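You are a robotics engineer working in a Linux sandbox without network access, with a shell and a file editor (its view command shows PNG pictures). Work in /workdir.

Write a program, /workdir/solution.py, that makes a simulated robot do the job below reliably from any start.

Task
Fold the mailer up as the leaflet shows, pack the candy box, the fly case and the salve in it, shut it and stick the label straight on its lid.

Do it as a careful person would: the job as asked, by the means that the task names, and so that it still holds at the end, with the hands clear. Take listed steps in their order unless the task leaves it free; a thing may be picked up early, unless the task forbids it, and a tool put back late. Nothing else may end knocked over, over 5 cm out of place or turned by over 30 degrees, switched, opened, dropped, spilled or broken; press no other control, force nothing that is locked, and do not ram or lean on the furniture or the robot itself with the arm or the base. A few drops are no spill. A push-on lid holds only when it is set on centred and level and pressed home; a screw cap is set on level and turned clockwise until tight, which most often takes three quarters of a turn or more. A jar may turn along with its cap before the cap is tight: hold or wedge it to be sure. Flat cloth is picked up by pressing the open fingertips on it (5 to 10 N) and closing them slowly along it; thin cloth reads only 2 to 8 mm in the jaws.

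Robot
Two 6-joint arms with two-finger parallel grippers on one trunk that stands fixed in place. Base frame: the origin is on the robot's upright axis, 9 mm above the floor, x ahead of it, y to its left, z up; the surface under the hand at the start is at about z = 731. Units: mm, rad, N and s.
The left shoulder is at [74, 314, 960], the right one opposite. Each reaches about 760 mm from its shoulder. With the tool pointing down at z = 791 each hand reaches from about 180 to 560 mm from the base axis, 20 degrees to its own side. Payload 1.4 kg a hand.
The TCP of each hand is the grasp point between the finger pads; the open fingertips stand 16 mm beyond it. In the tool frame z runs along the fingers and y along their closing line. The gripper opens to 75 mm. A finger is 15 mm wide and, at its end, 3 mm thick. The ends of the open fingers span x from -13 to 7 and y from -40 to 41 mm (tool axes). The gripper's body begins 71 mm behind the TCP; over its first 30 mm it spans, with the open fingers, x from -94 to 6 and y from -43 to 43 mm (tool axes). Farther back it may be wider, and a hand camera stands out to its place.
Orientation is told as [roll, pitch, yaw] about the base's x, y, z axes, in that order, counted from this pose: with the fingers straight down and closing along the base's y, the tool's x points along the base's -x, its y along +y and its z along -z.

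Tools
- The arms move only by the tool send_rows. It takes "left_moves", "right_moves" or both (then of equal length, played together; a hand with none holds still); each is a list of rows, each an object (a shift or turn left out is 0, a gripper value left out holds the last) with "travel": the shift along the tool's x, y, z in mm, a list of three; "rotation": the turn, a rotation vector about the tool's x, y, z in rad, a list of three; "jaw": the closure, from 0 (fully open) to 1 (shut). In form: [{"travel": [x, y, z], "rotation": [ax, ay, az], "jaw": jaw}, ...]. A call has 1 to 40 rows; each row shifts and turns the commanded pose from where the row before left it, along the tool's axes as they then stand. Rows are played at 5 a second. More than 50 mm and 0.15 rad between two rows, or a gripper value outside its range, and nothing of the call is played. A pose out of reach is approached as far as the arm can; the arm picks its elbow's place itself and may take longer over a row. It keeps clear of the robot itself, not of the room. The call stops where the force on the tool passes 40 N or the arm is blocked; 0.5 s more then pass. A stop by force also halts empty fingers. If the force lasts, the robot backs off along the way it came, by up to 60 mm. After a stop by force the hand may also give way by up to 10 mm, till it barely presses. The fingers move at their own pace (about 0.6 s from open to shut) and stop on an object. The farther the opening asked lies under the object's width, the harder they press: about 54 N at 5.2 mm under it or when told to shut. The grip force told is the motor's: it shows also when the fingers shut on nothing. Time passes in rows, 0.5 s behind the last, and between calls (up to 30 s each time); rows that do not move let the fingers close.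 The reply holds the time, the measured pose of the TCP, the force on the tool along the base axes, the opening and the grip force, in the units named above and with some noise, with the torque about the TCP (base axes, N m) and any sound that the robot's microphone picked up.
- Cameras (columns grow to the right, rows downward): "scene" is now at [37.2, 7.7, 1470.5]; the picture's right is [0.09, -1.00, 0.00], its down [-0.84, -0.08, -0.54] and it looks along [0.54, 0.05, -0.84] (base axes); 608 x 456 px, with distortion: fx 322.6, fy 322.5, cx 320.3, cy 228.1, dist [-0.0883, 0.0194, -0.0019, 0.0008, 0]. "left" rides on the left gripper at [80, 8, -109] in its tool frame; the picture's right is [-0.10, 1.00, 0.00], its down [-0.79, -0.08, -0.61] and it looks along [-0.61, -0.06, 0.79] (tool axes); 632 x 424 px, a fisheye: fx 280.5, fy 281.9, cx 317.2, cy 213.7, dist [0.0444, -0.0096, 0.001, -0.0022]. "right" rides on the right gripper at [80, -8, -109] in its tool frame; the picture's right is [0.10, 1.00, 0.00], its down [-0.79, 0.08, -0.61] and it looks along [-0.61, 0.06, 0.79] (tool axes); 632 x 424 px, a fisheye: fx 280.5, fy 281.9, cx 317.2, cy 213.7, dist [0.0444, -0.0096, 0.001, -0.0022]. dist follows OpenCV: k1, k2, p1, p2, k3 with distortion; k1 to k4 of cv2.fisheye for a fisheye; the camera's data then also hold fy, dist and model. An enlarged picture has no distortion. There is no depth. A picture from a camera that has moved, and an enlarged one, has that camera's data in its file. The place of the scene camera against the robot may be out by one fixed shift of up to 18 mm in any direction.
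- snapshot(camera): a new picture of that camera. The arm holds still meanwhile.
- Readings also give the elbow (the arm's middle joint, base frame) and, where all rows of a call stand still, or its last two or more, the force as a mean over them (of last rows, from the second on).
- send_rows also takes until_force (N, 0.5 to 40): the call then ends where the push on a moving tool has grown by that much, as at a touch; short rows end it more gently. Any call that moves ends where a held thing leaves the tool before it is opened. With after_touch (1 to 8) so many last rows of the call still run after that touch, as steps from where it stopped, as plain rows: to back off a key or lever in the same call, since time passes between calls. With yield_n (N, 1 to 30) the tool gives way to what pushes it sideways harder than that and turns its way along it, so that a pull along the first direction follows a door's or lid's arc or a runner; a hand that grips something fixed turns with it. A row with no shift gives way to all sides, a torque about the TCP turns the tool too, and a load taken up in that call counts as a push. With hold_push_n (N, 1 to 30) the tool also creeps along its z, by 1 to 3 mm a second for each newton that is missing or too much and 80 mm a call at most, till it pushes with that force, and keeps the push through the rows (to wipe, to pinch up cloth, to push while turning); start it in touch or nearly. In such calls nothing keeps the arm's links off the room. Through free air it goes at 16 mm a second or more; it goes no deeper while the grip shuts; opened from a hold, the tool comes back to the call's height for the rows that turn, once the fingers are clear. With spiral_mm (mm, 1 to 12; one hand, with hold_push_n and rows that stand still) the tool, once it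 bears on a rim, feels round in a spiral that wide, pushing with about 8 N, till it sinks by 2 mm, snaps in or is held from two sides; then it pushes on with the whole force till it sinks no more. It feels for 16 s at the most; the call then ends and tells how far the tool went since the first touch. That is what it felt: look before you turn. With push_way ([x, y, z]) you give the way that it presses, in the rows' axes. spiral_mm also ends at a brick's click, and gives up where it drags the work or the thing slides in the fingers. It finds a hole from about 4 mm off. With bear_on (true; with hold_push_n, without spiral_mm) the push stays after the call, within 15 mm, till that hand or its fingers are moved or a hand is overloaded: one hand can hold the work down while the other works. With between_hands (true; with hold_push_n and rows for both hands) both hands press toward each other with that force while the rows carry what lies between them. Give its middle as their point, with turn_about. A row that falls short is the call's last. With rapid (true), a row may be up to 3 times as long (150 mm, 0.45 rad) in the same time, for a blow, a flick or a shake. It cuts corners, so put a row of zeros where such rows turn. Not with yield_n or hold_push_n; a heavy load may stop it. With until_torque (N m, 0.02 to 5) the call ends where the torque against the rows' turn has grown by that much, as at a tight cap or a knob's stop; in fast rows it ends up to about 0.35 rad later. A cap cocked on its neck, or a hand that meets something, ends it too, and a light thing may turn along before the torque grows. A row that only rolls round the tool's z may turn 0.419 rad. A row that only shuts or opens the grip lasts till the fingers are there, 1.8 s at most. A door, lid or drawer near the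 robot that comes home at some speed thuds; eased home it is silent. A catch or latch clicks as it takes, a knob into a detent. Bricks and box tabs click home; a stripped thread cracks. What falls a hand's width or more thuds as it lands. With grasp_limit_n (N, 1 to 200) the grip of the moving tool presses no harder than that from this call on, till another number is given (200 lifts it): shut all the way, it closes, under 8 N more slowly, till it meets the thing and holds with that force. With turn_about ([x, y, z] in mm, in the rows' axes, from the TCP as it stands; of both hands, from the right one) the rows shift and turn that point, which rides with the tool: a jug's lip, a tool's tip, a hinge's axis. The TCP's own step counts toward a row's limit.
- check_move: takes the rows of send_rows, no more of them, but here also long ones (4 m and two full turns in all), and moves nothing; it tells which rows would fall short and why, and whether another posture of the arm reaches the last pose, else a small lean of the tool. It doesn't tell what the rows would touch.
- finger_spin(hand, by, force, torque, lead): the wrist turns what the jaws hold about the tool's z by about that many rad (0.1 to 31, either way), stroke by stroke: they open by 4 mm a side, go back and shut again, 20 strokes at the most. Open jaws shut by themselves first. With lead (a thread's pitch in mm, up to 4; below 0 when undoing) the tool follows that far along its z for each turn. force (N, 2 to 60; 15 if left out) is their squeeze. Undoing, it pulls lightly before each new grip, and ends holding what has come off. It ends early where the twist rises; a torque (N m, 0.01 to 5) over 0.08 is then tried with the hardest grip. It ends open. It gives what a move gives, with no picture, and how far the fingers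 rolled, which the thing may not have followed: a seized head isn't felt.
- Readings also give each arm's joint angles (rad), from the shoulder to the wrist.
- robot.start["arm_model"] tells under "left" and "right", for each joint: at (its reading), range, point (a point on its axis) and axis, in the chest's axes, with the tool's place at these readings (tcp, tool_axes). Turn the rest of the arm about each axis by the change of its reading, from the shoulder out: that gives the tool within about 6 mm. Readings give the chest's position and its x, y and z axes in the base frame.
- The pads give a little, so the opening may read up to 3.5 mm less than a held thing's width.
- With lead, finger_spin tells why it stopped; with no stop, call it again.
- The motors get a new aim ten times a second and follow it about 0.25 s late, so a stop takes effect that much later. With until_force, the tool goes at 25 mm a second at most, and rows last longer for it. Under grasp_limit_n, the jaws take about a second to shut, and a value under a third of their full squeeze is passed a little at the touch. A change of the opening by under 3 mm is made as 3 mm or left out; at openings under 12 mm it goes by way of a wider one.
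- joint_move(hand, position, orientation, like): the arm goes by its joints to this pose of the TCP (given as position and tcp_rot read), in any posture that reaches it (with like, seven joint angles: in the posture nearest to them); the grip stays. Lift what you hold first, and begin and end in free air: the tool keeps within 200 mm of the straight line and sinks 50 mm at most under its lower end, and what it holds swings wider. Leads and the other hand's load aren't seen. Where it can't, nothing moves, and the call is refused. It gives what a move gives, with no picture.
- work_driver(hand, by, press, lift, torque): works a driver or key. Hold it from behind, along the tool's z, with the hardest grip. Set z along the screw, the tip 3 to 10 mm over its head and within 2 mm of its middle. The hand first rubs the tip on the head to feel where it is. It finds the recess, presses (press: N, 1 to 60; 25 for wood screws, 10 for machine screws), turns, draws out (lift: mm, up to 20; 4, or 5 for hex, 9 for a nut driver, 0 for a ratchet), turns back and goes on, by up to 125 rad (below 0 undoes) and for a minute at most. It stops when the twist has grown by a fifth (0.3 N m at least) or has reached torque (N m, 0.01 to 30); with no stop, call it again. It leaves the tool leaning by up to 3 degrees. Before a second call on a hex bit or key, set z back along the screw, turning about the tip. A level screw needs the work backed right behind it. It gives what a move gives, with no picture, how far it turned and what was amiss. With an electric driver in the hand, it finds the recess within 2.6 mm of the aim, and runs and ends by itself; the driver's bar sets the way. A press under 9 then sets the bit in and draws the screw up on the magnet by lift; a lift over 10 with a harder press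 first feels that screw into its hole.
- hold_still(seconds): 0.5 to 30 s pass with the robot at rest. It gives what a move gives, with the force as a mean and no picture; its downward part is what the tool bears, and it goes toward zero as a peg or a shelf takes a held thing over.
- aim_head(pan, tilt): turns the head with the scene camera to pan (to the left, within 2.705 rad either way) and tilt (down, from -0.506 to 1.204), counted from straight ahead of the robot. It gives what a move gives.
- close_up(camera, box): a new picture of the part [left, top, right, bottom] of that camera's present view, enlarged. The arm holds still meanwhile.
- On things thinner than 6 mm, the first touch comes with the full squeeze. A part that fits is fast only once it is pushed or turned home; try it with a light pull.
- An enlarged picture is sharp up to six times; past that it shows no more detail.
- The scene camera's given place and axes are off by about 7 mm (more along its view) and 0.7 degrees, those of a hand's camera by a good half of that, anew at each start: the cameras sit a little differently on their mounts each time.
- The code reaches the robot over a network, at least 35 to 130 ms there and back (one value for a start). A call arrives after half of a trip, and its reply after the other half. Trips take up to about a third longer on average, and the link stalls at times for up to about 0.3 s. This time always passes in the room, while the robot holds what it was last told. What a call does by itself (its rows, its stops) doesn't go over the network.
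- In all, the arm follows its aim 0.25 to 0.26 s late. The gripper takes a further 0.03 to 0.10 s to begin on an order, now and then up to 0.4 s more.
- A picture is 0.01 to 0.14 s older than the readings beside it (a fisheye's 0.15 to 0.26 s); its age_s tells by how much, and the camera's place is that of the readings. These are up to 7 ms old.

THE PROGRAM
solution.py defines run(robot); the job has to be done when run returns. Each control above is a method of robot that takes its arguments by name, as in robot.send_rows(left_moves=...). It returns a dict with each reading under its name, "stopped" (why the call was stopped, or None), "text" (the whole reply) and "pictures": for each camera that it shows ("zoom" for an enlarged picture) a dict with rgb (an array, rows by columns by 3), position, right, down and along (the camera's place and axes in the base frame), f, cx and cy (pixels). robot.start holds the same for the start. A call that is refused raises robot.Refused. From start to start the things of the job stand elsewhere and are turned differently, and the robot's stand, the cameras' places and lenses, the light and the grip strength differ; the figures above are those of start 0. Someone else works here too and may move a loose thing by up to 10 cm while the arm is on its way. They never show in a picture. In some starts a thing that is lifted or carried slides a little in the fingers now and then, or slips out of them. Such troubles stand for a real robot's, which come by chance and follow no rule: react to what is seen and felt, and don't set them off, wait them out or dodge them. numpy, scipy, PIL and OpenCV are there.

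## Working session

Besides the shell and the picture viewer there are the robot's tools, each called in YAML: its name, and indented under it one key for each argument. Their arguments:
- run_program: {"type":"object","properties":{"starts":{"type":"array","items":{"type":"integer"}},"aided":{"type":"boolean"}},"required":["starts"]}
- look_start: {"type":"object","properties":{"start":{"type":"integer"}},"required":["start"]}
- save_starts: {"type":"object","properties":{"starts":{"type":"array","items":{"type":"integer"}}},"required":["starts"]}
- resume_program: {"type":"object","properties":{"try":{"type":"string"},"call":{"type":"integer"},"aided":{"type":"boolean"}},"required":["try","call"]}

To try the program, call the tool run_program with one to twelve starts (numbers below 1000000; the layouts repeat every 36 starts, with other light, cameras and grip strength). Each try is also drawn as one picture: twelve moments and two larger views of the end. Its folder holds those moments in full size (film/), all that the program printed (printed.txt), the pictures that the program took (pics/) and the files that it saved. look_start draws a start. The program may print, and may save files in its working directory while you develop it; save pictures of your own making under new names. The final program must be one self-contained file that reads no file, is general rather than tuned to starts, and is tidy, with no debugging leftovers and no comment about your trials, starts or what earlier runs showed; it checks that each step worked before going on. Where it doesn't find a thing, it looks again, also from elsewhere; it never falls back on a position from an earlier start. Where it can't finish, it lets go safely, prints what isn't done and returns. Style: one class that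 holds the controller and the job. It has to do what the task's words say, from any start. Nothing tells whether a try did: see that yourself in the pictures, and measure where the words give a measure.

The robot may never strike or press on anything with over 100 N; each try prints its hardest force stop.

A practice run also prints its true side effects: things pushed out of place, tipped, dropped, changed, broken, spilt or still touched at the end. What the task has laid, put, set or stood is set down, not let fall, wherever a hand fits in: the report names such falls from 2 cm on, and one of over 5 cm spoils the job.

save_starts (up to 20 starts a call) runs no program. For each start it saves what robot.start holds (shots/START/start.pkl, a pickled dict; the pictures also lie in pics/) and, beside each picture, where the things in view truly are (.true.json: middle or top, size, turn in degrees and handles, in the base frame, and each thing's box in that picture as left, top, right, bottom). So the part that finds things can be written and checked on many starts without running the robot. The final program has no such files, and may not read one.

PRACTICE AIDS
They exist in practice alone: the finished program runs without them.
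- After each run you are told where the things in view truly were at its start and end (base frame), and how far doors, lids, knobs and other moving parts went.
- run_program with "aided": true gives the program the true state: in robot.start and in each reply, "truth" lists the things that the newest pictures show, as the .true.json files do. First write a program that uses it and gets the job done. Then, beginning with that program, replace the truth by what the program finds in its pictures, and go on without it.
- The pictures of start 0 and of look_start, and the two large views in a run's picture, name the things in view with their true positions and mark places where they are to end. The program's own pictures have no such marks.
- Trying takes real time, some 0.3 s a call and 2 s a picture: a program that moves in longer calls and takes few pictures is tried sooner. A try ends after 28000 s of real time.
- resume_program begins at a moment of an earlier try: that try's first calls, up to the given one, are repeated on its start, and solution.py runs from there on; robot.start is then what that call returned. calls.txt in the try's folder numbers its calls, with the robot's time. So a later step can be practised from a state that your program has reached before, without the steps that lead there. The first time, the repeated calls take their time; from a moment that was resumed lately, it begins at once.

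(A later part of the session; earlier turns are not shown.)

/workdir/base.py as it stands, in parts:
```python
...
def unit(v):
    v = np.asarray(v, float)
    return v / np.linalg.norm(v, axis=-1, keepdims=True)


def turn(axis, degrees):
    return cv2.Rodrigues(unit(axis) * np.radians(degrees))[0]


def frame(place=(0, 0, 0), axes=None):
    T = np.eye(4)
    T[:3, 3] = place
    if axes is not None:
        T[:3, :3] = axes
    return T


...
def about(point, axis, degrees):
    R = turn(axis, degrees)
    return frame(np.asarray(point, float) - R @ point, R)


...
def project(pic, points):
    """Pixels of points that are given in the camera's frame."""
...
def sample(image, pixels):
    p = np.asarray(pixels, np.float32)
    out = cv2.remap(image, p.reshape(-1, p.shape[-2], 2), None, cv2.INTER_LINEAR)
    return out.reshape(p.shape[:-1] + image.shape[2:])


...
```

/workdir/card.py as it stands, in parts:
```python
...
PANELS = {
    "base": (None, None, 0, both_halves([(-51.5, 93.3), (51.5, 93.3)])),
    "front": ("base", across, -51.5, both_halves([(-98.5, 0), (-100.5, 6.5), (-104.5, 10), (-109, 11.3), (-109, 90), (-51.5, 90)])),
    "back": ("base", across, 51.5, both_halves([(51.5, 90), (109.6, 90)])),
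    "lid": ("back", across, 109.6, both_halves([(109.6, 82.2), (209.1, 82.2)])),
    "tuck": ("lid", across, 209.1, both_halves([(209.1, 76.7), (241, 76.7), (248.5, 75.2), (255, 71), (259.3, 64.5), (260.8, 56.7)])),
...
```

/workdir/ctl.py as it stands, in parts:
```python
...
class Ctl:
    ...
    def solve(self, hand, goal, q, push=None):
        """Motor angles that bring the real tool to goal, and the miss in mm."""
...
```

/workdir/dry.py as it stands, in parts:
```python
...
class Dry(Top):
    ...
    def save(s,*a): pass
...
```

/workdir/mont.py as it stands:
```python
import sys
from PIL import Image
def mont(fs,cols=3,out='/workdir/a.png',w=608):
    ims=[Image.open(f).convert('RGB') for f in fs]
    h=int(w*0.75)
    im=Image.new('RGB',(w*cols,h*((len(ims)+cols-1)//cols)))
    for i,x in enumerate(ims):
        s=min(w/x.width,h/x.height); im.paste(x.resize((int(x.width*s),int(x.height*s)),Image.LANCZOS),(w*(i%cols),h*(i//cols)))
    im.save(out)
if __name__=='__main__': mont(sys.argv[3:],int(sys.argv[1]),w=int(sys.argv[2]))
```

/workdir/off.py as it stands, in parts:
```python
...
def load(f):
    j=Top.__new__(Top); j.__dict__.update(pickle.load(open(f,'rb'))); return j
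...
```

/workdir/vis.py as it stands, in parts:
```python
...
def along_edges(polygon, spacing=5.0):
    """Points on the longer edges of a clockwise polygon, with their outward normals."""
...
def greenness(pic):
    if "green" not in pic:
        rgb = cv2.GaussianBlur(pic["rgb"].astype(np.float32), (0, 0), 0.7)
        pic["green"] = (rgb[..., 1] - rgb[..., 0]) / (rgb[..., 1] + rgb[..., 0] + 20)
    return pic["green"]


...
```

```bash
cd /workdir && sed -n '/^def exp/,$p' runs/039_start0/solution.py; sed -n '/^def exp/,$p' runs/026_start29/solution.py; sed -n '/^def item/,/^def exp/p' runs/063_start29/solution.py; sed -n '/^def grip/,/^def /p' runs/063_start29/solution.py; python3 -c "
import pickle
D,W=pickle.load(open('data29.pkl','rb'))
print(W)
import mont
idx=list(range(10,613,52))
for i in idx: print(i,D[i]['f'],D[i]['told'],D[i]['rest'][:80])
print({k:v for k,v in D[300]['pic'].items()})
mont.mont([D[i]['f'] for i in idx],4,w=400)
"
```

```text
def exp(j):
    L,R='left','right'
    j.find_blank(); j.retrue()
    for h in HANDS: j.calibrate(h)
    j.save('cal')
    if abs(heading(j.box))>10:
        j.slide(np.array([440+38.6,j.box[1,3]+15]),-heading(j.box)); print(j.box[:3,3],heading(j.box)); j.see('slid')
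    j.save('a')
    j.press(R,0,0,(60,40,5))
    j.go(L,(0,220,120))
    j.lift_edge(L,-25,151.3,62.2); j.see('rel')
    j.fold_flap(L,-25,151.3,62.2,130,hold=2); j.see('fold'); j.wait(20); j.see('held')
    j.go(L,[(-25,*polar(151.3,a,49,3)) for a in (115,100,85,70,55)]+[(-25,195,100)],tip=(0,-3,16)); j.see('rel')
    j.save('b')
def exp(j):
    L,R='left','right'
    j.find_blank(); j.retrue()
    for h in HANDS: j.calibrate(h)
    j.save('cal')
    j.slide(np.array([440+38.6,0]),-heading(j.box)); print(j.box[:3,3],heading(j.box)); j.see('slid')
    j.save('a')
    j.press(R,0,0,(60,40,5))
    j.go(L,(0,220,120))
    j.lift_edge(L,-25,151.3,62.2); j.see('rel')
    j.fold_flap(L,-25,151.3,62.2,130,hold=3); j.see('fold')
    j.go(L,(-25,190,100)); j.see('rel')
    j.save('b')
def item(j,name):
    if hasattr(j,'log'): c,yaw={'candy box':([336,391],1),'fly case':([482,298],-116),'salve':([434,437],-89)}[name]
    else:
        j.look([420,380,745],200); t={t['name']:t for t in j.last['truth']}[name]; c,yaw=t['centre'],t['yaw']
    return j.W@frame([*c[:2],-1.5],turn([0,0,1],yaw))
def grip(l): return frame([-4 if l>0 else 0,0,3],lean(0,0,l))@frame([-7 if l>0 else 3,0,-16])
def exp(j):
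def grip(l): return frame([-4 if l>0 else 0,0,3],lean(0,0,l))@frame([-7 if l>0 else 3,0,-16])
def exp(j):
[[ 9.99993527e-01  3.59816394e-03  0.00000000e+00  1.60628319e+01]
 [-3.59816394e-03  9.99993527e-01  0.00000000e+00  1.73079185e-01]
 [ 0.00000000e+00  0.00000000e+00  1.00000000e+00  7.40863439e+02]
 [ 0.00000000e+00  0.00000000e+00  0.00000000e+00  1.00000000e+00]]
10 runs/027_start29/v_090_B.png {'B': 46.0, 'Lo': 14.0, 'Lt': 6.0, 'Li': 69.0, 'Ro': 6.0}  [442.0, 3.0, 771.0] -88.0 46 B=46 Lo=14 Lt=6 Li=69 Ro=6
62 runs/032_start29/v_236_r50_70.png {'F': 77.0, 'B': 77.0, 'Lfe': 90.0, 'Lbe': 87.0, 'Lo': 46.0, 'Lt': 7.0, 'Li': 76.0, 'Rbe': -10.0}  [420.0, 0.0, 734.0] -87.0 0 F=77 B=77 Lfe=90 Lbe=87 Lo=46 Lt=7 Li=76 Rbe=-10
114 runs/040_start29/v_145_fold.png {'F': 130.0, 'B': 20.0, 'Lfe': -7.0, 'Rfe': -7.0}  [426.0, 1.0, 734.0] -88.0 0 F=130 B=20 Lfe=-7 Rfe=-7
166 runs/047_start29/v_309_p12.png {'F': 84.0, 'B': 84.0, 'Lfe': 96.0, 'Lbe': 96.0, 'Lo': 91.0, 'Lt': 84.0, 'Li': 65.0}  [424.0, 1.0, 734.0] -87.0 0 F=84 B=84 Lfe=96 Lbe=96 Lo=91 Lt=84 Li=65
218 runs/054_start29/v_349_dn17.png {'F': 84.0, 'B': 85.0, 'Lfe': 89.0, 'Lo': 90.0, 'Lt': 78.0, 'Li': 102.0, 'Rfe': -7.0, 'Rbe': -10.0}  [430.0, 0.0, 734.0] -89.0 0 F=84 B=85 Lfe=89 Lo=90 Lt=78 Li=102 Rfe=-7 Rbe=-10
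270 runs/058_start29/v_418_rel.png {'F': 88.0, 'B': 89.0, 'Lfe': 89.0, 'Lo': 90.0, 'Lt': 87.0, 'Li': 92.0, 'Rfe': 98.0, 'Rbe': 34.0, 'Ri': 34.0, 'Rw': -1.0}  [435.0, 3.0, 734.0] -87.0 0 F=88 B=89 Lfe=89 Lo=90 Lt=87 Li=92 Rfe=98 Rbe=34 Ri
322 runs/060_start29/v_488_dn.png {'B': 88.0, 'Lbe': 89.0, 'Lo': 90.0, 'Lt': 87.0, 'Li': 92.0, 'Rfe': 90.0, 'Rbe': 90.0, 'Ro': 90.0, 'Rt': 71.0, 'Ri': 109.0}  [432.0, 1.0, 734.0] -92.0 0 B=88 Lbe=89 Lo=90 Lt=87 Li=92 Rfe=90 Rbe=90 Ro=90 R
374 runs/064_start29/v_582_wing.png {'Lt': 87.2, 'Rfe': 89.1, 'Rbe': 88.7, 'Ro': 89.4, 'Rt': 86.6, 'Ri': 94.0, 'x': 422.0, 'z': 734.0, 'B': 88.4, 'Lbe': 89.4, 'Lo': 89.5, 'Li': 92.1, 'F': 89.8, 'yaw': -2.0, 'Lfe': 89.4, 'y': 3.0, 'Lw': 156.0, 'lid': -3.0}  
426 runs/066_start29/v_644_above.png {'Lt': 87.2, 'Rfe': 89.1, 'Rbe': 88.7, 'Ro': 89.4, 'Rt': 90.0, 'Ri': 90.0, 'x': 422.0, 'z': 734.0, 'B': 88.4, 'Lbe': 89.4, 'Lo': 89.5, 'Li': 92.1, 'F': 89.8, 'yaw': -2.0, 'Lfe': 89.4, 'y': 3.0, 'Lw': 92.7, 'lid': -2.0, 'Rw': 82.0, 'tuck': 66.0}  
478 runs/068_start29/v_677_in.png {'Lt': 87.2, 'Rfe': 89.1, 'Rbe': 88.7, 'Ro': 89.4, 'Rt': 84.9, 'Ri': 94.3, 'x': 422.0, 'z': 734.0, 'B': 91.0, 'Lbe': 89.4, 'Lo': 89.5, 'Li': 92.1, 'F': 89.8, 'yaw': -2.0, 'Lfe': 89.4, 'y': 1.0, 'Lw': 92.7, 'lid': 73.0, 'Rw': 93.9, 'tuck': 120.0}  lid=73 tuck=120
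530 runs/070_start29/v_689_over.png {'Lt': 84.0, 'Rfe': 89.1, 'Rbe': 88.7, 'Ro': 89.4, 'Rt': 84.9, 'Ri': 94.3, 'x': 375.0, 'z': 734.0, 'B': 91.0, 'Lbe': 89.4, 'Lo': 89.5, 'Li': 95.0, 'F': 89.8, 'yaw': -26.0, 'Lfe': 89.4, 'y': 13.0, 'Lw': 92.7, 'lid': 11.0, 'Rw': 93.9, 'tuck': 56.0}  lid=11
582 runs/073_start29/v_688_down.png {'Lt': 87.2, 'Rfe': 89.1, 'Rbe': 88.7, 'Ro': 89.4, 'Rt': 84.9, 'Ri': 94.3, 'x': 427.0, 'z': 743.0, 'B': 91.2, 'Lbe': 89.4, 'Lo': 89.5, 'Li': 92.1, 'F': 89.8, 'yaw': -5.0, 'Lfe': 89.4, 'y': -9.0, 'Lw': 92.7, 'lid': 16.0, 'Rw': 93.9, 'tuck': 74.0, 'tilt': 6.0}  lid=16 y=-9 z=743 yaw=-5 tilt=6
{'position': [32.7, 6.3, 1466.6], 'right': [0.0786, -0.9969, 0.0], 'down': [-0.8647, -0.0682, -0.4976], 'along': [0.4961, 0.0391, -0.8674], 'f': 1659.5, 'cx': 51.7, 'cy': 251.3, 'age_s': 0.047, 'T': array([[ 7.85953196e-02, -9.96864224e-01, -9.19210372e-03,
         1.05170501e+01],
       [-8.67524185e-01, -6.38492776e-02, -4.93279899e-01,
         7.56576809e+02],
       [ 4.91146174e-01,  4.67438636e-02, -8.69822078e-01,
         1.25969125e+03],
       [ 0.00000000e+00,  0.00000000e+00,  0.00000000e+00,
         1.00000000e+00]])}
```

View /workdir/a.png

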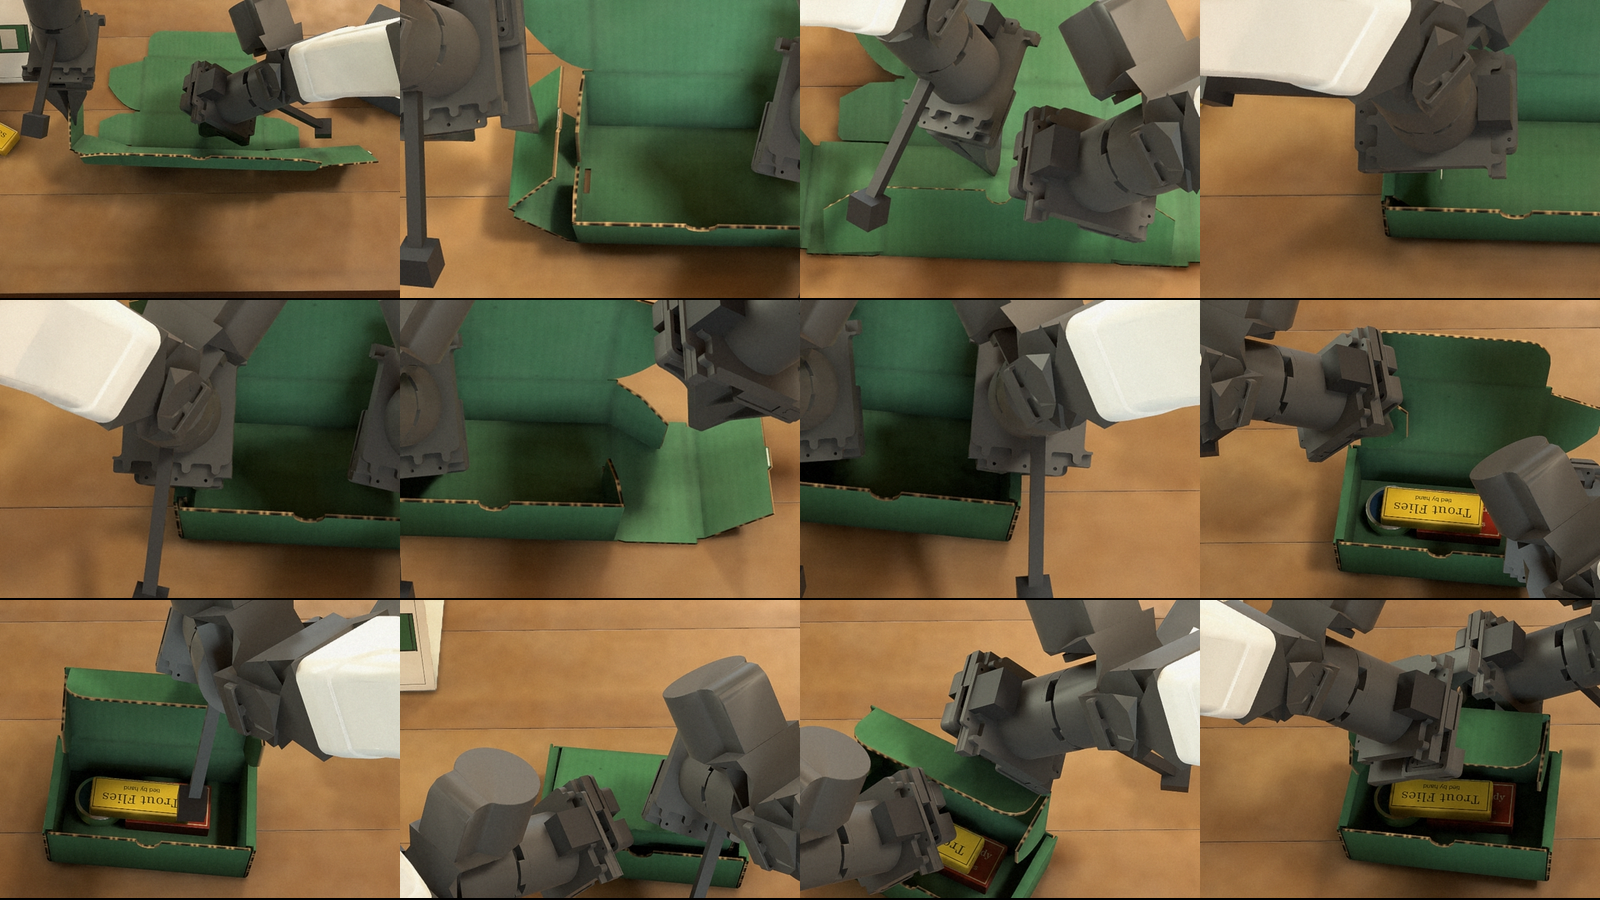

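```bash
cd /workdir && mkdir -p old && cp base.py card.py vis.py ctl.py job.py dev.py dry.py off.py mk.py old/ && cat > track.py <<'EOF'
NAMES = list(PANELS)
PARENTS = [NAMES.index(p[0]) if p[0] else -1 for p in PANELS.values()]
TWISTS = [(p[1](p[2], 90) - p[1](p[2], -90)) / 2 if p[0] else (about([0, 0, 0], [0, 0, 1], 90) - about([0, 0, 0], [0, 0, 1], -90)) / 2
          for p in PANELS.values()]


def chart_blank():
    """A map of the panels in mm cells, and points on their outlines: place, outward normal, panel, panel beyond."""
    chart, rims = np.full((600, 600), -1, np.int8), []
    for k, panel in enumerate(PANELS.values()):
        cv2.fillPoly(chart, [np.round(np.add(panel[3], 299.5)).astype(np.int32)], k)
    for k, panel in enumerate(PANELS.values()):
        for point, normal in zip(*along_edges(np.array(panel[3], float), 6)):
            beyond = chart[tuple((point + 2 * normal + 300).astype(int)[1::-1])]
            joined = beyond >= 0 and (PARENTS[beyond] == k or PARENTS[k] == beyond)
            rims.append((point, normal, k, beyond if joined else -1))
    return chart, *map(np.array, zip(*rims))


CHART, RIM, RIM_NORMAL, RIM_PANEL, RIM_BEYOND = chart_blank()
CARRIES = np.eye(len(NAMES), dtype=bool)
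for k, parent in reversed(list(enumerate(PARENTS))[1:]):
    CARRIES[parent] |= CARRIES[k]


def shape_frames(shapes):
    """The panels' frames for rows of (heading, the folds in the order of NAMES, x, y)."""
    angles = np.radians(shapes)[:, :, None, None]
    frames = np.empty((len(shapes), len(NAMES), 4, 4))
    for k, (parent, K) in enumerate(zip(PARENTS, TWISTS)):
        frames[:, k] = np.eye(4) + np.sin(angles[:, k]) * K + (1 - np.cos(angles[:, k])) * (K @ K)
        if k:
            frames[:, k] = frames[:, parent] @ frames[:, k]
        else:
            frames[:, 0, :2, 3] = shapes[:, -2:]
    return frames


def rim_pixels(pic, T, shapes, which, hide=True):
    """Where the camera sees these rim points of each shape: pixels, outward normals, and which are in sight."""
    F = (T @ shape_frames(shapes)).astype(np.float32)
    eyes = -np.einsum("nkji,nkj->nki", F[..., :3, :3], F[..., :3, 3])
    faces = np.sign(eyes[..., 2])
    panel, beyond = RIM_PANEL[which], RIM_BEYOND[which]
    own, face = F[:, panel, :3], faces[:, panel, None]
    P = np.einsum("npij,pj->npi", own[..., :3], RIM[which]) + own[..., 3]
    out = face * unit(np.cross(P, np.einsum("npij,pj->npi", own[..., :3], np.cross([0, 0, 1], RIM_NORMAL[which]))))
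    P = (P + 1.5 * np.where(beyond[:, None] < 0, face * own[..., 2], out)).astype(np.float32)
    seen = (beyond < 0) | (faces[:, beyond] != faces[:, panel])
    for k in range(len(NAMES) * hide):
        ray = P @ F[:, k, :3, :3]
        share = -eyes[:, k, None, 2] / (ray[..., 2] + 1e-6)
        cell = np.clip(eyes[:, k, None, :2] + share[..., None] * ray[..., :2] + 300, 0, 599).astype(int)
        seen &= (CHART[cell[..., 1], cell[..., 0]] != k) | (share > 0.999) | (panel == k)
    return project(pic, P), unit(out[..., :2]), seen


def edge_maps(pic):
    """For 16 outward directions, how much each pixel looks like the end of a green face."""
    def slopes(image):
        image = cv2.GaussianBlur(image, (0, 0), 0.9)
        return cv2.cartToPolar(*[cv2.Sobel(image, -1, *d) / 8 for d in ((1, 0), (0, 1))])
    green = np.clip((greenness(pic) + 0.03) / 0.17, 0, 1)
    fall, rise = slopes(green)
    shade, lighter = slopes(np.log(pic["rgb"][..., 1] + np.float32(15)))
    shade = 0.6 * cv2.erode(green, np.ones((3, 3))) * shade**2 / (shade**2 + 0.04**2)
    return np.array([3 * fall * np.maximum(-np.cos(rise - way), 0)**6 + shade * np.cos(lighter - way)**6
                     for way in np.arange(16, dtype=np.float32) * np.float32(np.pi / 8)])


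def look_up(maps, pixels, normals):
    ways = np.round(np.arctan2(normals[..., 1], normals[..., 0]) * 8 / np.pi).astype(int) % 16
    u, v = np.moveaxis(np.clip(pixels + 0.5, 0, [maps.shape[2] - 1, maps.shape[1] - 1]).astype(int), -1, 0)
    return maps[ways, v, u]


def fit_shape(pic, T, guess, spreads, shift=40, swing=12):
    """The mailer's shape that suits the picture best, each fold within its spread of the guess."""
    scale = pic["f"] / T[2, 3]
    sharp = edge_maps(pic)
    width = 1 + 2 * round(1.5 * scale)
    bare = cv2.erode((greenness(pic) < -0.05).astype(np.float32), np.ones((2 * width + 1, 2 * width + 1)))
    soft = np.array([cv2.blur(cv2.dilate(m, np.ones((width, width))) - 0.2 - 0.5 * bare, (width, width)) for m in sharp])
    soft[:, [0, -1]] = soft[:, :, [0, -1]] = 0
    everything = np.ones(len(RIM), bool)
    shape = guess.copy()

    def place(which, shift, swing):
        shapes = np.tile(shape, (2 * (swing // 2) + 1, 1))
        shapes[:, 0] += np.linspace(-swing, swing, len(shapes))
        moves = np.mgrid[-shift:shift + 1:2.5, -shift:shift + 1:2.5].reshape(2, -1).T
        best = []
        for turned in shapes:
            three = np.tile(turned, (3, 1))
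            three[1:, -2:] += np.eye(2)
            p, n, seen = rim_pixels(pic, T, three, which)
            p, n = p[:, seen[0]], n[0, seen[0]]
            scores = look_up(soft, p[0] + np.tensordot(moves, p[1:] - p[0], 1), n).sum(1)
            turned[-2:] += moves[scores.argmax()]
            best.append(scores.max())
        return shapes[np.argmax(best)]

    def swivel(k, which):
        reach = np.ptp(RIM[which], axis=0)[int(PANELS[NAMES[k]][1] is alongside)] + 20
        angles = np.arange(max(guess[k] - spreads[k], -25), min(guess[k] + spreads[k], 165), 170 / reach)
        shapes = np.tile(shape, (len(angles) + 1, 1))
        shapes[1:, k] = angles
        p, n, seen = rim_pixels(pic, T, shapes, which)
        return shapes[np.argmax((look_up(soft, p, n) * seen).sum(1) - 2 * np.abs(shapes[:, k] - guess[k]) / spreads[k])]

    def refine(which, reach):
        p, n, seen = (a[0] for a in rim_pixels(pic, T, shape[None], everything))
        offsets = np.arange(-reach * scale, reach * scale + 0.1, 0.5)
        profile = cv2.blur(look_up(sharp, p[:, None] + offsets[:, None] * n[:, None], n[:, None]), (3, 1))
        peak = np.argmax(profile * (1 - 0.4 * (offsets / offsets[0])**2), 1)
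        weight = np.minimum(profile[np.arange(len(p)), peak], 0.7)
        found = which & seen & (weight > 0.2)
        target = p[found] + offsets[peak[found], None] * n[found]
        moved = rim_pixels(pic, T, np.vstack([shape, shape + 0.05 * np.eye(len(shape))]), found, hide=False)[0]
        miss = np.sum((moved - target) * n[found], 2) / scale
        J = np.clip((miss[1:] - miss[0]) / 0.05, -6, 6)
        w = weight[found] / (1 + (3 * miss[0] / reach)**2)
        prior = np.r_[0, (3 / spreads[1:])**2, 0, 0]
        step = np.linalg.solve(J * w @ J.T + np.diag(prior + 0.02), prior * (guess - shape) - J * w @ miss[0])
        return shape + step, np.bincount(RIM_PANEL, found, len(NAMES)), np.bincount(RIM_PANEL, seen, len(NAMES))

    unsure = spreads > 30
    known = ~CARRIES[unsure].any(0)
    shape = place(known[RIM_PANEL], shift, swing)
    for k in np.flatnonzero(spreads > 5)[0:]:
        unsure[k] = False
        known = ~CARRIES[unsure].any(0)
        shape = swivel(k, (CARRIES[k] & known)[RIM_PANEL])
    shape = refine(everything, 4)[0]
    shape = place(everything, 10, 2)
    for k in np.flatnonzero(spreads > 5):
        shape = swivel(k, CARRIES[k][RIM_PANEL])
    for reach in (4, 3, 2, 2):
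        shape, found, seen = refine(everything, reach)
    return shape, found, seen
EOF
cat > tt.py <<'EOF'
import pickle,sys,time
from PIL import Image
for f in ('base.py','card.py','vis.py','track.py'): exec(open(f).read())
np.set_printoptions(precision=1,suppress=True,linewidth=200)
LONG={'F':'front','B':'back','lid':'lid','tuck':'tuck',**{a+k:b+' '+v for a,b in (('L','left'),('R','right')) for k,v in dict(fe='front ear',be='back ear',w='wing',o='outer',t='top',i='inner').items()}}
SH={v:k for k,v in LONG.items()}
def draw(pic,T,shapes,z=1):
    im=cv2.resize(pic['rgb'],None,fx=z,fy=z)
    for s,c in zip(shapes,[(255,0,0),(255,255,0)]):
        p,n,seen=(a[0] for a in rim_pixels(pic,T,s[None],np.ones(len(RIM),bool)))
        for q,m in zip((p[seen]+.5)*z-.5,n[seen]): cv2.line(im,tuple(np.round(q).astype(int).tolist()),tuple(np.round(q-3*m).astype(int).tolist()),c,1)
    return im
def old(i):
    d=D[i]; pic=dict(d['pic']); pic['rgb']=np.array(Image.open(d['f']).convert('RGB')); t=d['told']
    m=re.search(r'\[([-\d.]+), ([-\d.]+), ([-\d.]+)\] ([-\d.]+)',d['rest'])
    if m: t={**t,'x':float(m[1]),'y':float(m[2]),'z':float(m[3]),'yaw':float(m[4])+90}
    T=pic['T']@W@frame([t['x'],t.get('y',0),0],turn([0,0,1],t.get('yaw',0)))
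    return pic,T,np.array([0]+[t.get(SH[n],0) for n in NAMES[1:]]+[0,0.])
D,W=pickle.load(open('data29.pkl','rb'))
if __name__=='__main__':
    print(len(RIM)); r=[]
    for i in range(len(D)):
        try: pic,T,s=old(i)
        except KeyError: continue
        p,n,seen=(a[0] for a in rim_pixels(pic,T,s[None],np.ones(len(RIM),bool)))
        g=sample(greenness(pic),(p-4*n)[seen][None])[0]; r.append(((g>0.06).mean(),i))
    r.sort(reverse=True); print([(i,D[i]['f'][5:8],round(a,2)) for a,i in r[:60]])
EOF
python3 tt.py
```

```text
800
[(1, '026', np.float64(1.0)), (0, '026', np.float64(1.0)), (601, '074', np.float64(0.99)), (600, '074', np.float64(0.99)), (571, '073', np.float64(0.99)), (370, '064', np.float64(0.98)), (369, '064', np.float64(0.98)), (559, '072', np.float64(0.98)), (358, '063', np.float64(0.98)), (485, '068', np.float64(0.97)), (572, '073', np.float64(0.97)), (560, '072', np.float64(0.96)), (377, '064', np.float64(0.93)), (376, '064', np.float64(0.93)), (536, '070', np.float64(0.92)), (484, '068', np.float64(0.89)), (602, '074', np.float64(0.87)), (12, '027', np.float64(0.86)), (3, '026', np.float64(0.85)), (357, '063', np.float64(0.85)), (548, '071', np.float64(0.85)), (511, '069', np.float64(0.85)), (5, '026', np.float64(0.85)), (354, '063', np.float64(0.84)), (337, '061', np.float64(0.84)), (512, '069', np.float64(0.83)), (336, '061', np.float64(0.83)), (449, '067', np.float64(0.83)), (468, '068', np.float64(0.83)), (347, '063', np.float64(0.83)), (467, '067', np.float64(0.81)), (351, '063', np.float64(0.81)), (513, '069', np.float64(0.81)), (494, '069', np.float64(0.8)), (30, '029', np.float64(0.8)), (27, '029', np.float64(0.8)), (584, '074', np.float64(0.8)), (549, '072', np.float64(0.8)), (538, '071', np.float64(0.8)), (514, '070', np.float64(0.8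)), (586, '074', np.float64(0.79)), (11, '027', np.float64(0.79)), (590, '074', np.float64(0.78)), (19, '028', np.float64(0.78)), (599, '074', np.float64(0.78)), (589, '074', np.float64(0.77)), (550, '072', np.float64(0.77)), (539, '071', np.float64(0.77)), (612, '077', np.float64(0.77)), (18, '028', np.float64(0.77)), (425, '066', np.float64(0.76)), (495, '069', np.float64(0.76)), (17, '028', np.float64(0.75)), (29, '029', np.float64(0.75)), (496, '069', np.float64(0.75)), (198, '051', np.float64(0.75)), (587, '074', np.float64(0.75)), (540, '071', np.float64(0.75)), (591, '074', np.float64(0.74)), (588, '074', np.float64(0.74))]
```

```bash
cd /workdir && cat > t.py <<'EOF'
from tt import *
rng=np.random.default_rng(1); ims=[]
for i in map(int,sys.argv[1:]):
    pic,T,s=old(i); g=s.copy(); sp=np.full(17,20.); sp[0]=0
    g[1:-2]+=rng.uniform(-5,5,16); g[0]+=rng.uniform(-6,6); g[-2:]+=rng.uniform(-20,20,2)
    t=time.time(); e,f,v=fit_shape(pic,T,g,sp); d=e-s
    print(i,'%.1fs'%(time.time()-t),d[[-2,-1,0]],'%.2f'%(f.sum()/v.sum()),{SH[n]:(round(s[k]),round(e[k])) for k,n in enumerate(NAMES) if k and abs(d[k])>4})
    ims.append(cv2.resize(draw(pic,T,[e]),(608,456)))
while len(ims)%3: ims.append(ims[0]*0)
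Image.fromarray(np.vstack([np.hstack(ims[i:i+3]) for i in range(0,len(ims),3)])).save('a.png')
EOF
python3 t.py 12 30 198 337 370 571 602 357 586
```

```text
12 0.8s [0.1 0.1 0.1] 0.81 {}
30 0.7s [ 1.8 -0.4 -0.2] 0.80 {'B': (39, 45), 'lid': (1, -13), 'Lbe': (0, 5), 'Lo': (0, -4), 'Rfe': (0, -6), 'Rw': (0, -6)}
198 0.7s [-1.1 -0.1  0.6] 0.59 {'B': (0, -9), 'lid': (0, 9), 'tuck': (0, 10), 'Lt': (52, 46), 'Rbe': (0, 4)}
337 0.7s [2.2 0.9 0.3] 0.85 {'Lfe': (0, -5), 'Lbe': (89, 79), 'Lt': (87, 96), 'Li': (92, 99), 'Rw': (0, 5)}
370 0.6s [ 1.6 -0.3  0.6] 0.94 {'Lfe': (89, 94), 'Lbe': (89, 78), 'Lt': (87, 100), 'Rfe': (89, 99), 'Rbe': (89, 79), 'Rt': (87, 97)}
571 0.6s [ 1.2 -0.4  1.2] 0.87 {'lid': (42, 30), 'Lbe': (89, 85), 'Lw': (93, 80), 'Lt': (87, 94), 'Li': (92, 101), 'Rw': (94, 79), 'Rt': (85, 92), 'Ri': (94, 102)}
602 0.7s [ 1.1 -0.4 -0.5] 0.97 {'Lfe': (89, 79), 'Lbe': (89, 77), 'Lt': (87, 93), 'Rfe': (89, 95), 'Rbe': (89, 94), 'Rt': (85, 91), 'Ri': (94, 101)}
357 0.7s [ 0.9 -0.3  0.7] 0.88 {'Lfe': (89, 102), 'Lbe': (89, 78), 'Lt': (87, 97), 'Li': (92, 98), 'Rfe': (89, 97), 'Rbe': (89, 94), 'Rt': (87, 95), 'Ri': (93, 99)}
586 0.7s [0.9 0.6 1.1] 0.94 {'B': (91, 96), 'lid': (18, 13), 'Lfe': (89, 97), 'Lbe': (89, 78), 'Lt': (87, 92), 'Li': (92, 103), 'Rfe': (89, 94), 'Ri': (94, 105)}
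```

View /workdir/a.png

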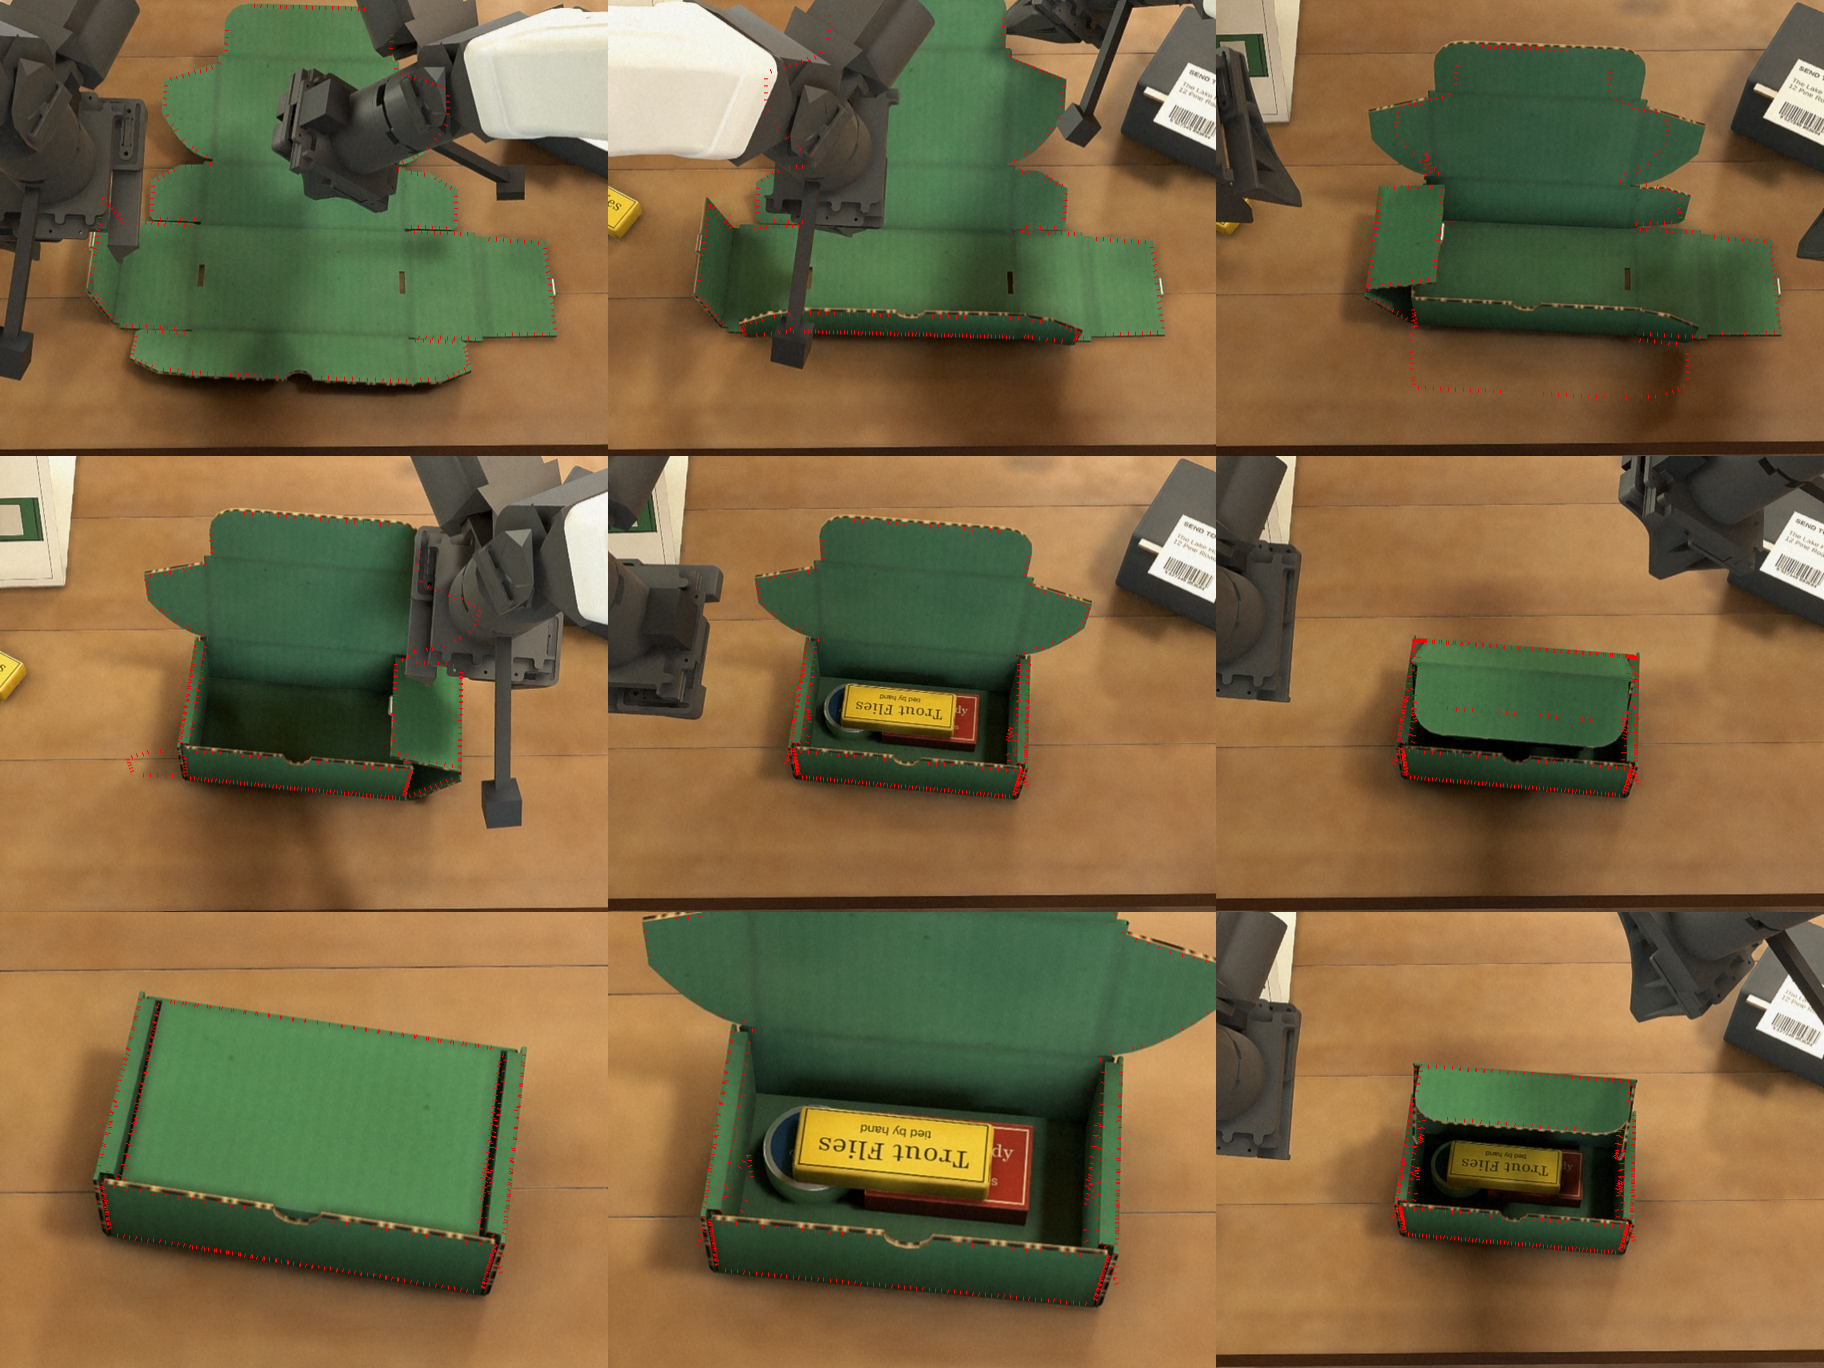

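```bash
cd /workdir
python3 - <<'EOF'
s=open('track.py').read()
s=s.replace('''    out = face * unit(np.cross(P, np.einsum("npij,pj->npi", own[..., :3], np.cross([0, 0, 1], RIM_NORMAL[which]))))
    P = (P + 1.5 * np.where(beyond[:, None] < 0, face * own[..., 2], out)).astype(np.float32)
    seen = (beyond < 0) | (faces[:, beyond] != faces[:, panel])
''','''    out = face * np.cross(unit(P), np.einsum("npij,pj->npi", own[..., :3], np.cross([0, 0, 1], RIM_NORMAL[which])))
    P = (P + 1.5 * np.where(beyond[:, None] < 0, face * own[..., 2], unit(out))).astype(np.float32)
    seen = np.linalg.norm(out, axis=2) * np.where(beyond < 0, 1, 0.5 * (faces[:, beyond] != faces[:, panel]))
''')
s=s.replace("seen &= (CHART[cell[..., 1], cell[..., 0]] != k) | (share > 0.999) | (panel == k)","seen *= (CHART[cell[..., 1], cell[..., 0]] != k) | (share > 0.999) | (panel == k) | (beyond == k)")
s=s.replace('''            p, n = p[:, seen[0]], n[0, seen[0]]
            scores = look_up(soft, p[0] + np.tensordot(moves, p[1:] - p[0], 1), n).sum(1)''','''            shown = seen[0] > 0
            scores = look_up(soft, p[0, shown] + np.tensordot(moves, (p[1:] - p[0])[:, shown], 1), n[0, shown]) @ seen[0, shown]''')
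s=s.replace("found = which & seen & (weight > 0.2)","found = (seen > 0) & (weight > 0.2)").replace("w = weight[found] /","w = (seen * weight)[found] /").replace("np.bincount(RIM_PANEL, found,","np.bincount(RIM_PANEL, seen * found,")
open('track.py','w').write(s)
EOF
python3 t.py 12 30 337 370 571 602 357 586; cat top.py; python3 top.py; python3 -c "
import json
for t in json.load(open([f for f in __import__('glob').glob('shots/0/pics/*scene.true.json')][0])): print(t)"
```

```text
12 0.8s [0.  0.1 0.1] 0.82 {}
exec(open('base.py').read()); exec(open('vis.py').read())
import pickle,json
from PIL import Image
ims=[]
for s in range(36):
    st=pickle.load(open(f'shots/{s}/start.pkl','rb')); pic=st['pictures']['scene']
    m=json.load(open(f'shots/{s}/pics/000_scene.true.json'))['things'][0]
    x,y=np.meshgrid(np.arange(900,50,-5.),np.arange(750,-650,-5.),indexing='ij')
    o=sample(pic['rgb'],project(pic,put(inv(camera_frame(pic)),np.dstack([x,y,0*x+m['foot_top_z'][0]])))).copy()
    for X in range(100,900,100): cv2.line(o,(147,(900-X)//5),(153,(900-X)//5),(255,255,0))
    cv2.putText(o,str(s),(3,15),0,.6,(255,255,255),2); ims.append(o)
Image.fromarray(np.vstack([np.hstack(ims[i:i+6]) for i in range(0,36,6)])).save('a.png')
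time_s
thingsTraceback (most recent call last):
  File "/workdir/t.py", line 8, in <module>
    ims.append(cv2.resize(draw(pic,T,[e]),(608,456)))
                          ~~~~^^^^^^^^^^^
  File "/workdir/tt.py", line 11, in draw
    for q,m in zip((p[seen]+.5)*z-.5,n[seen]): cv2.line(im,tuple(np.round(q).astype(int).tolist()),tuple(np.round(q-3*m).astype(int).tolist()),c,1)
                    ~^^^^^^
IndexError: arrays used as indices must be of integer (or boolean) type
```

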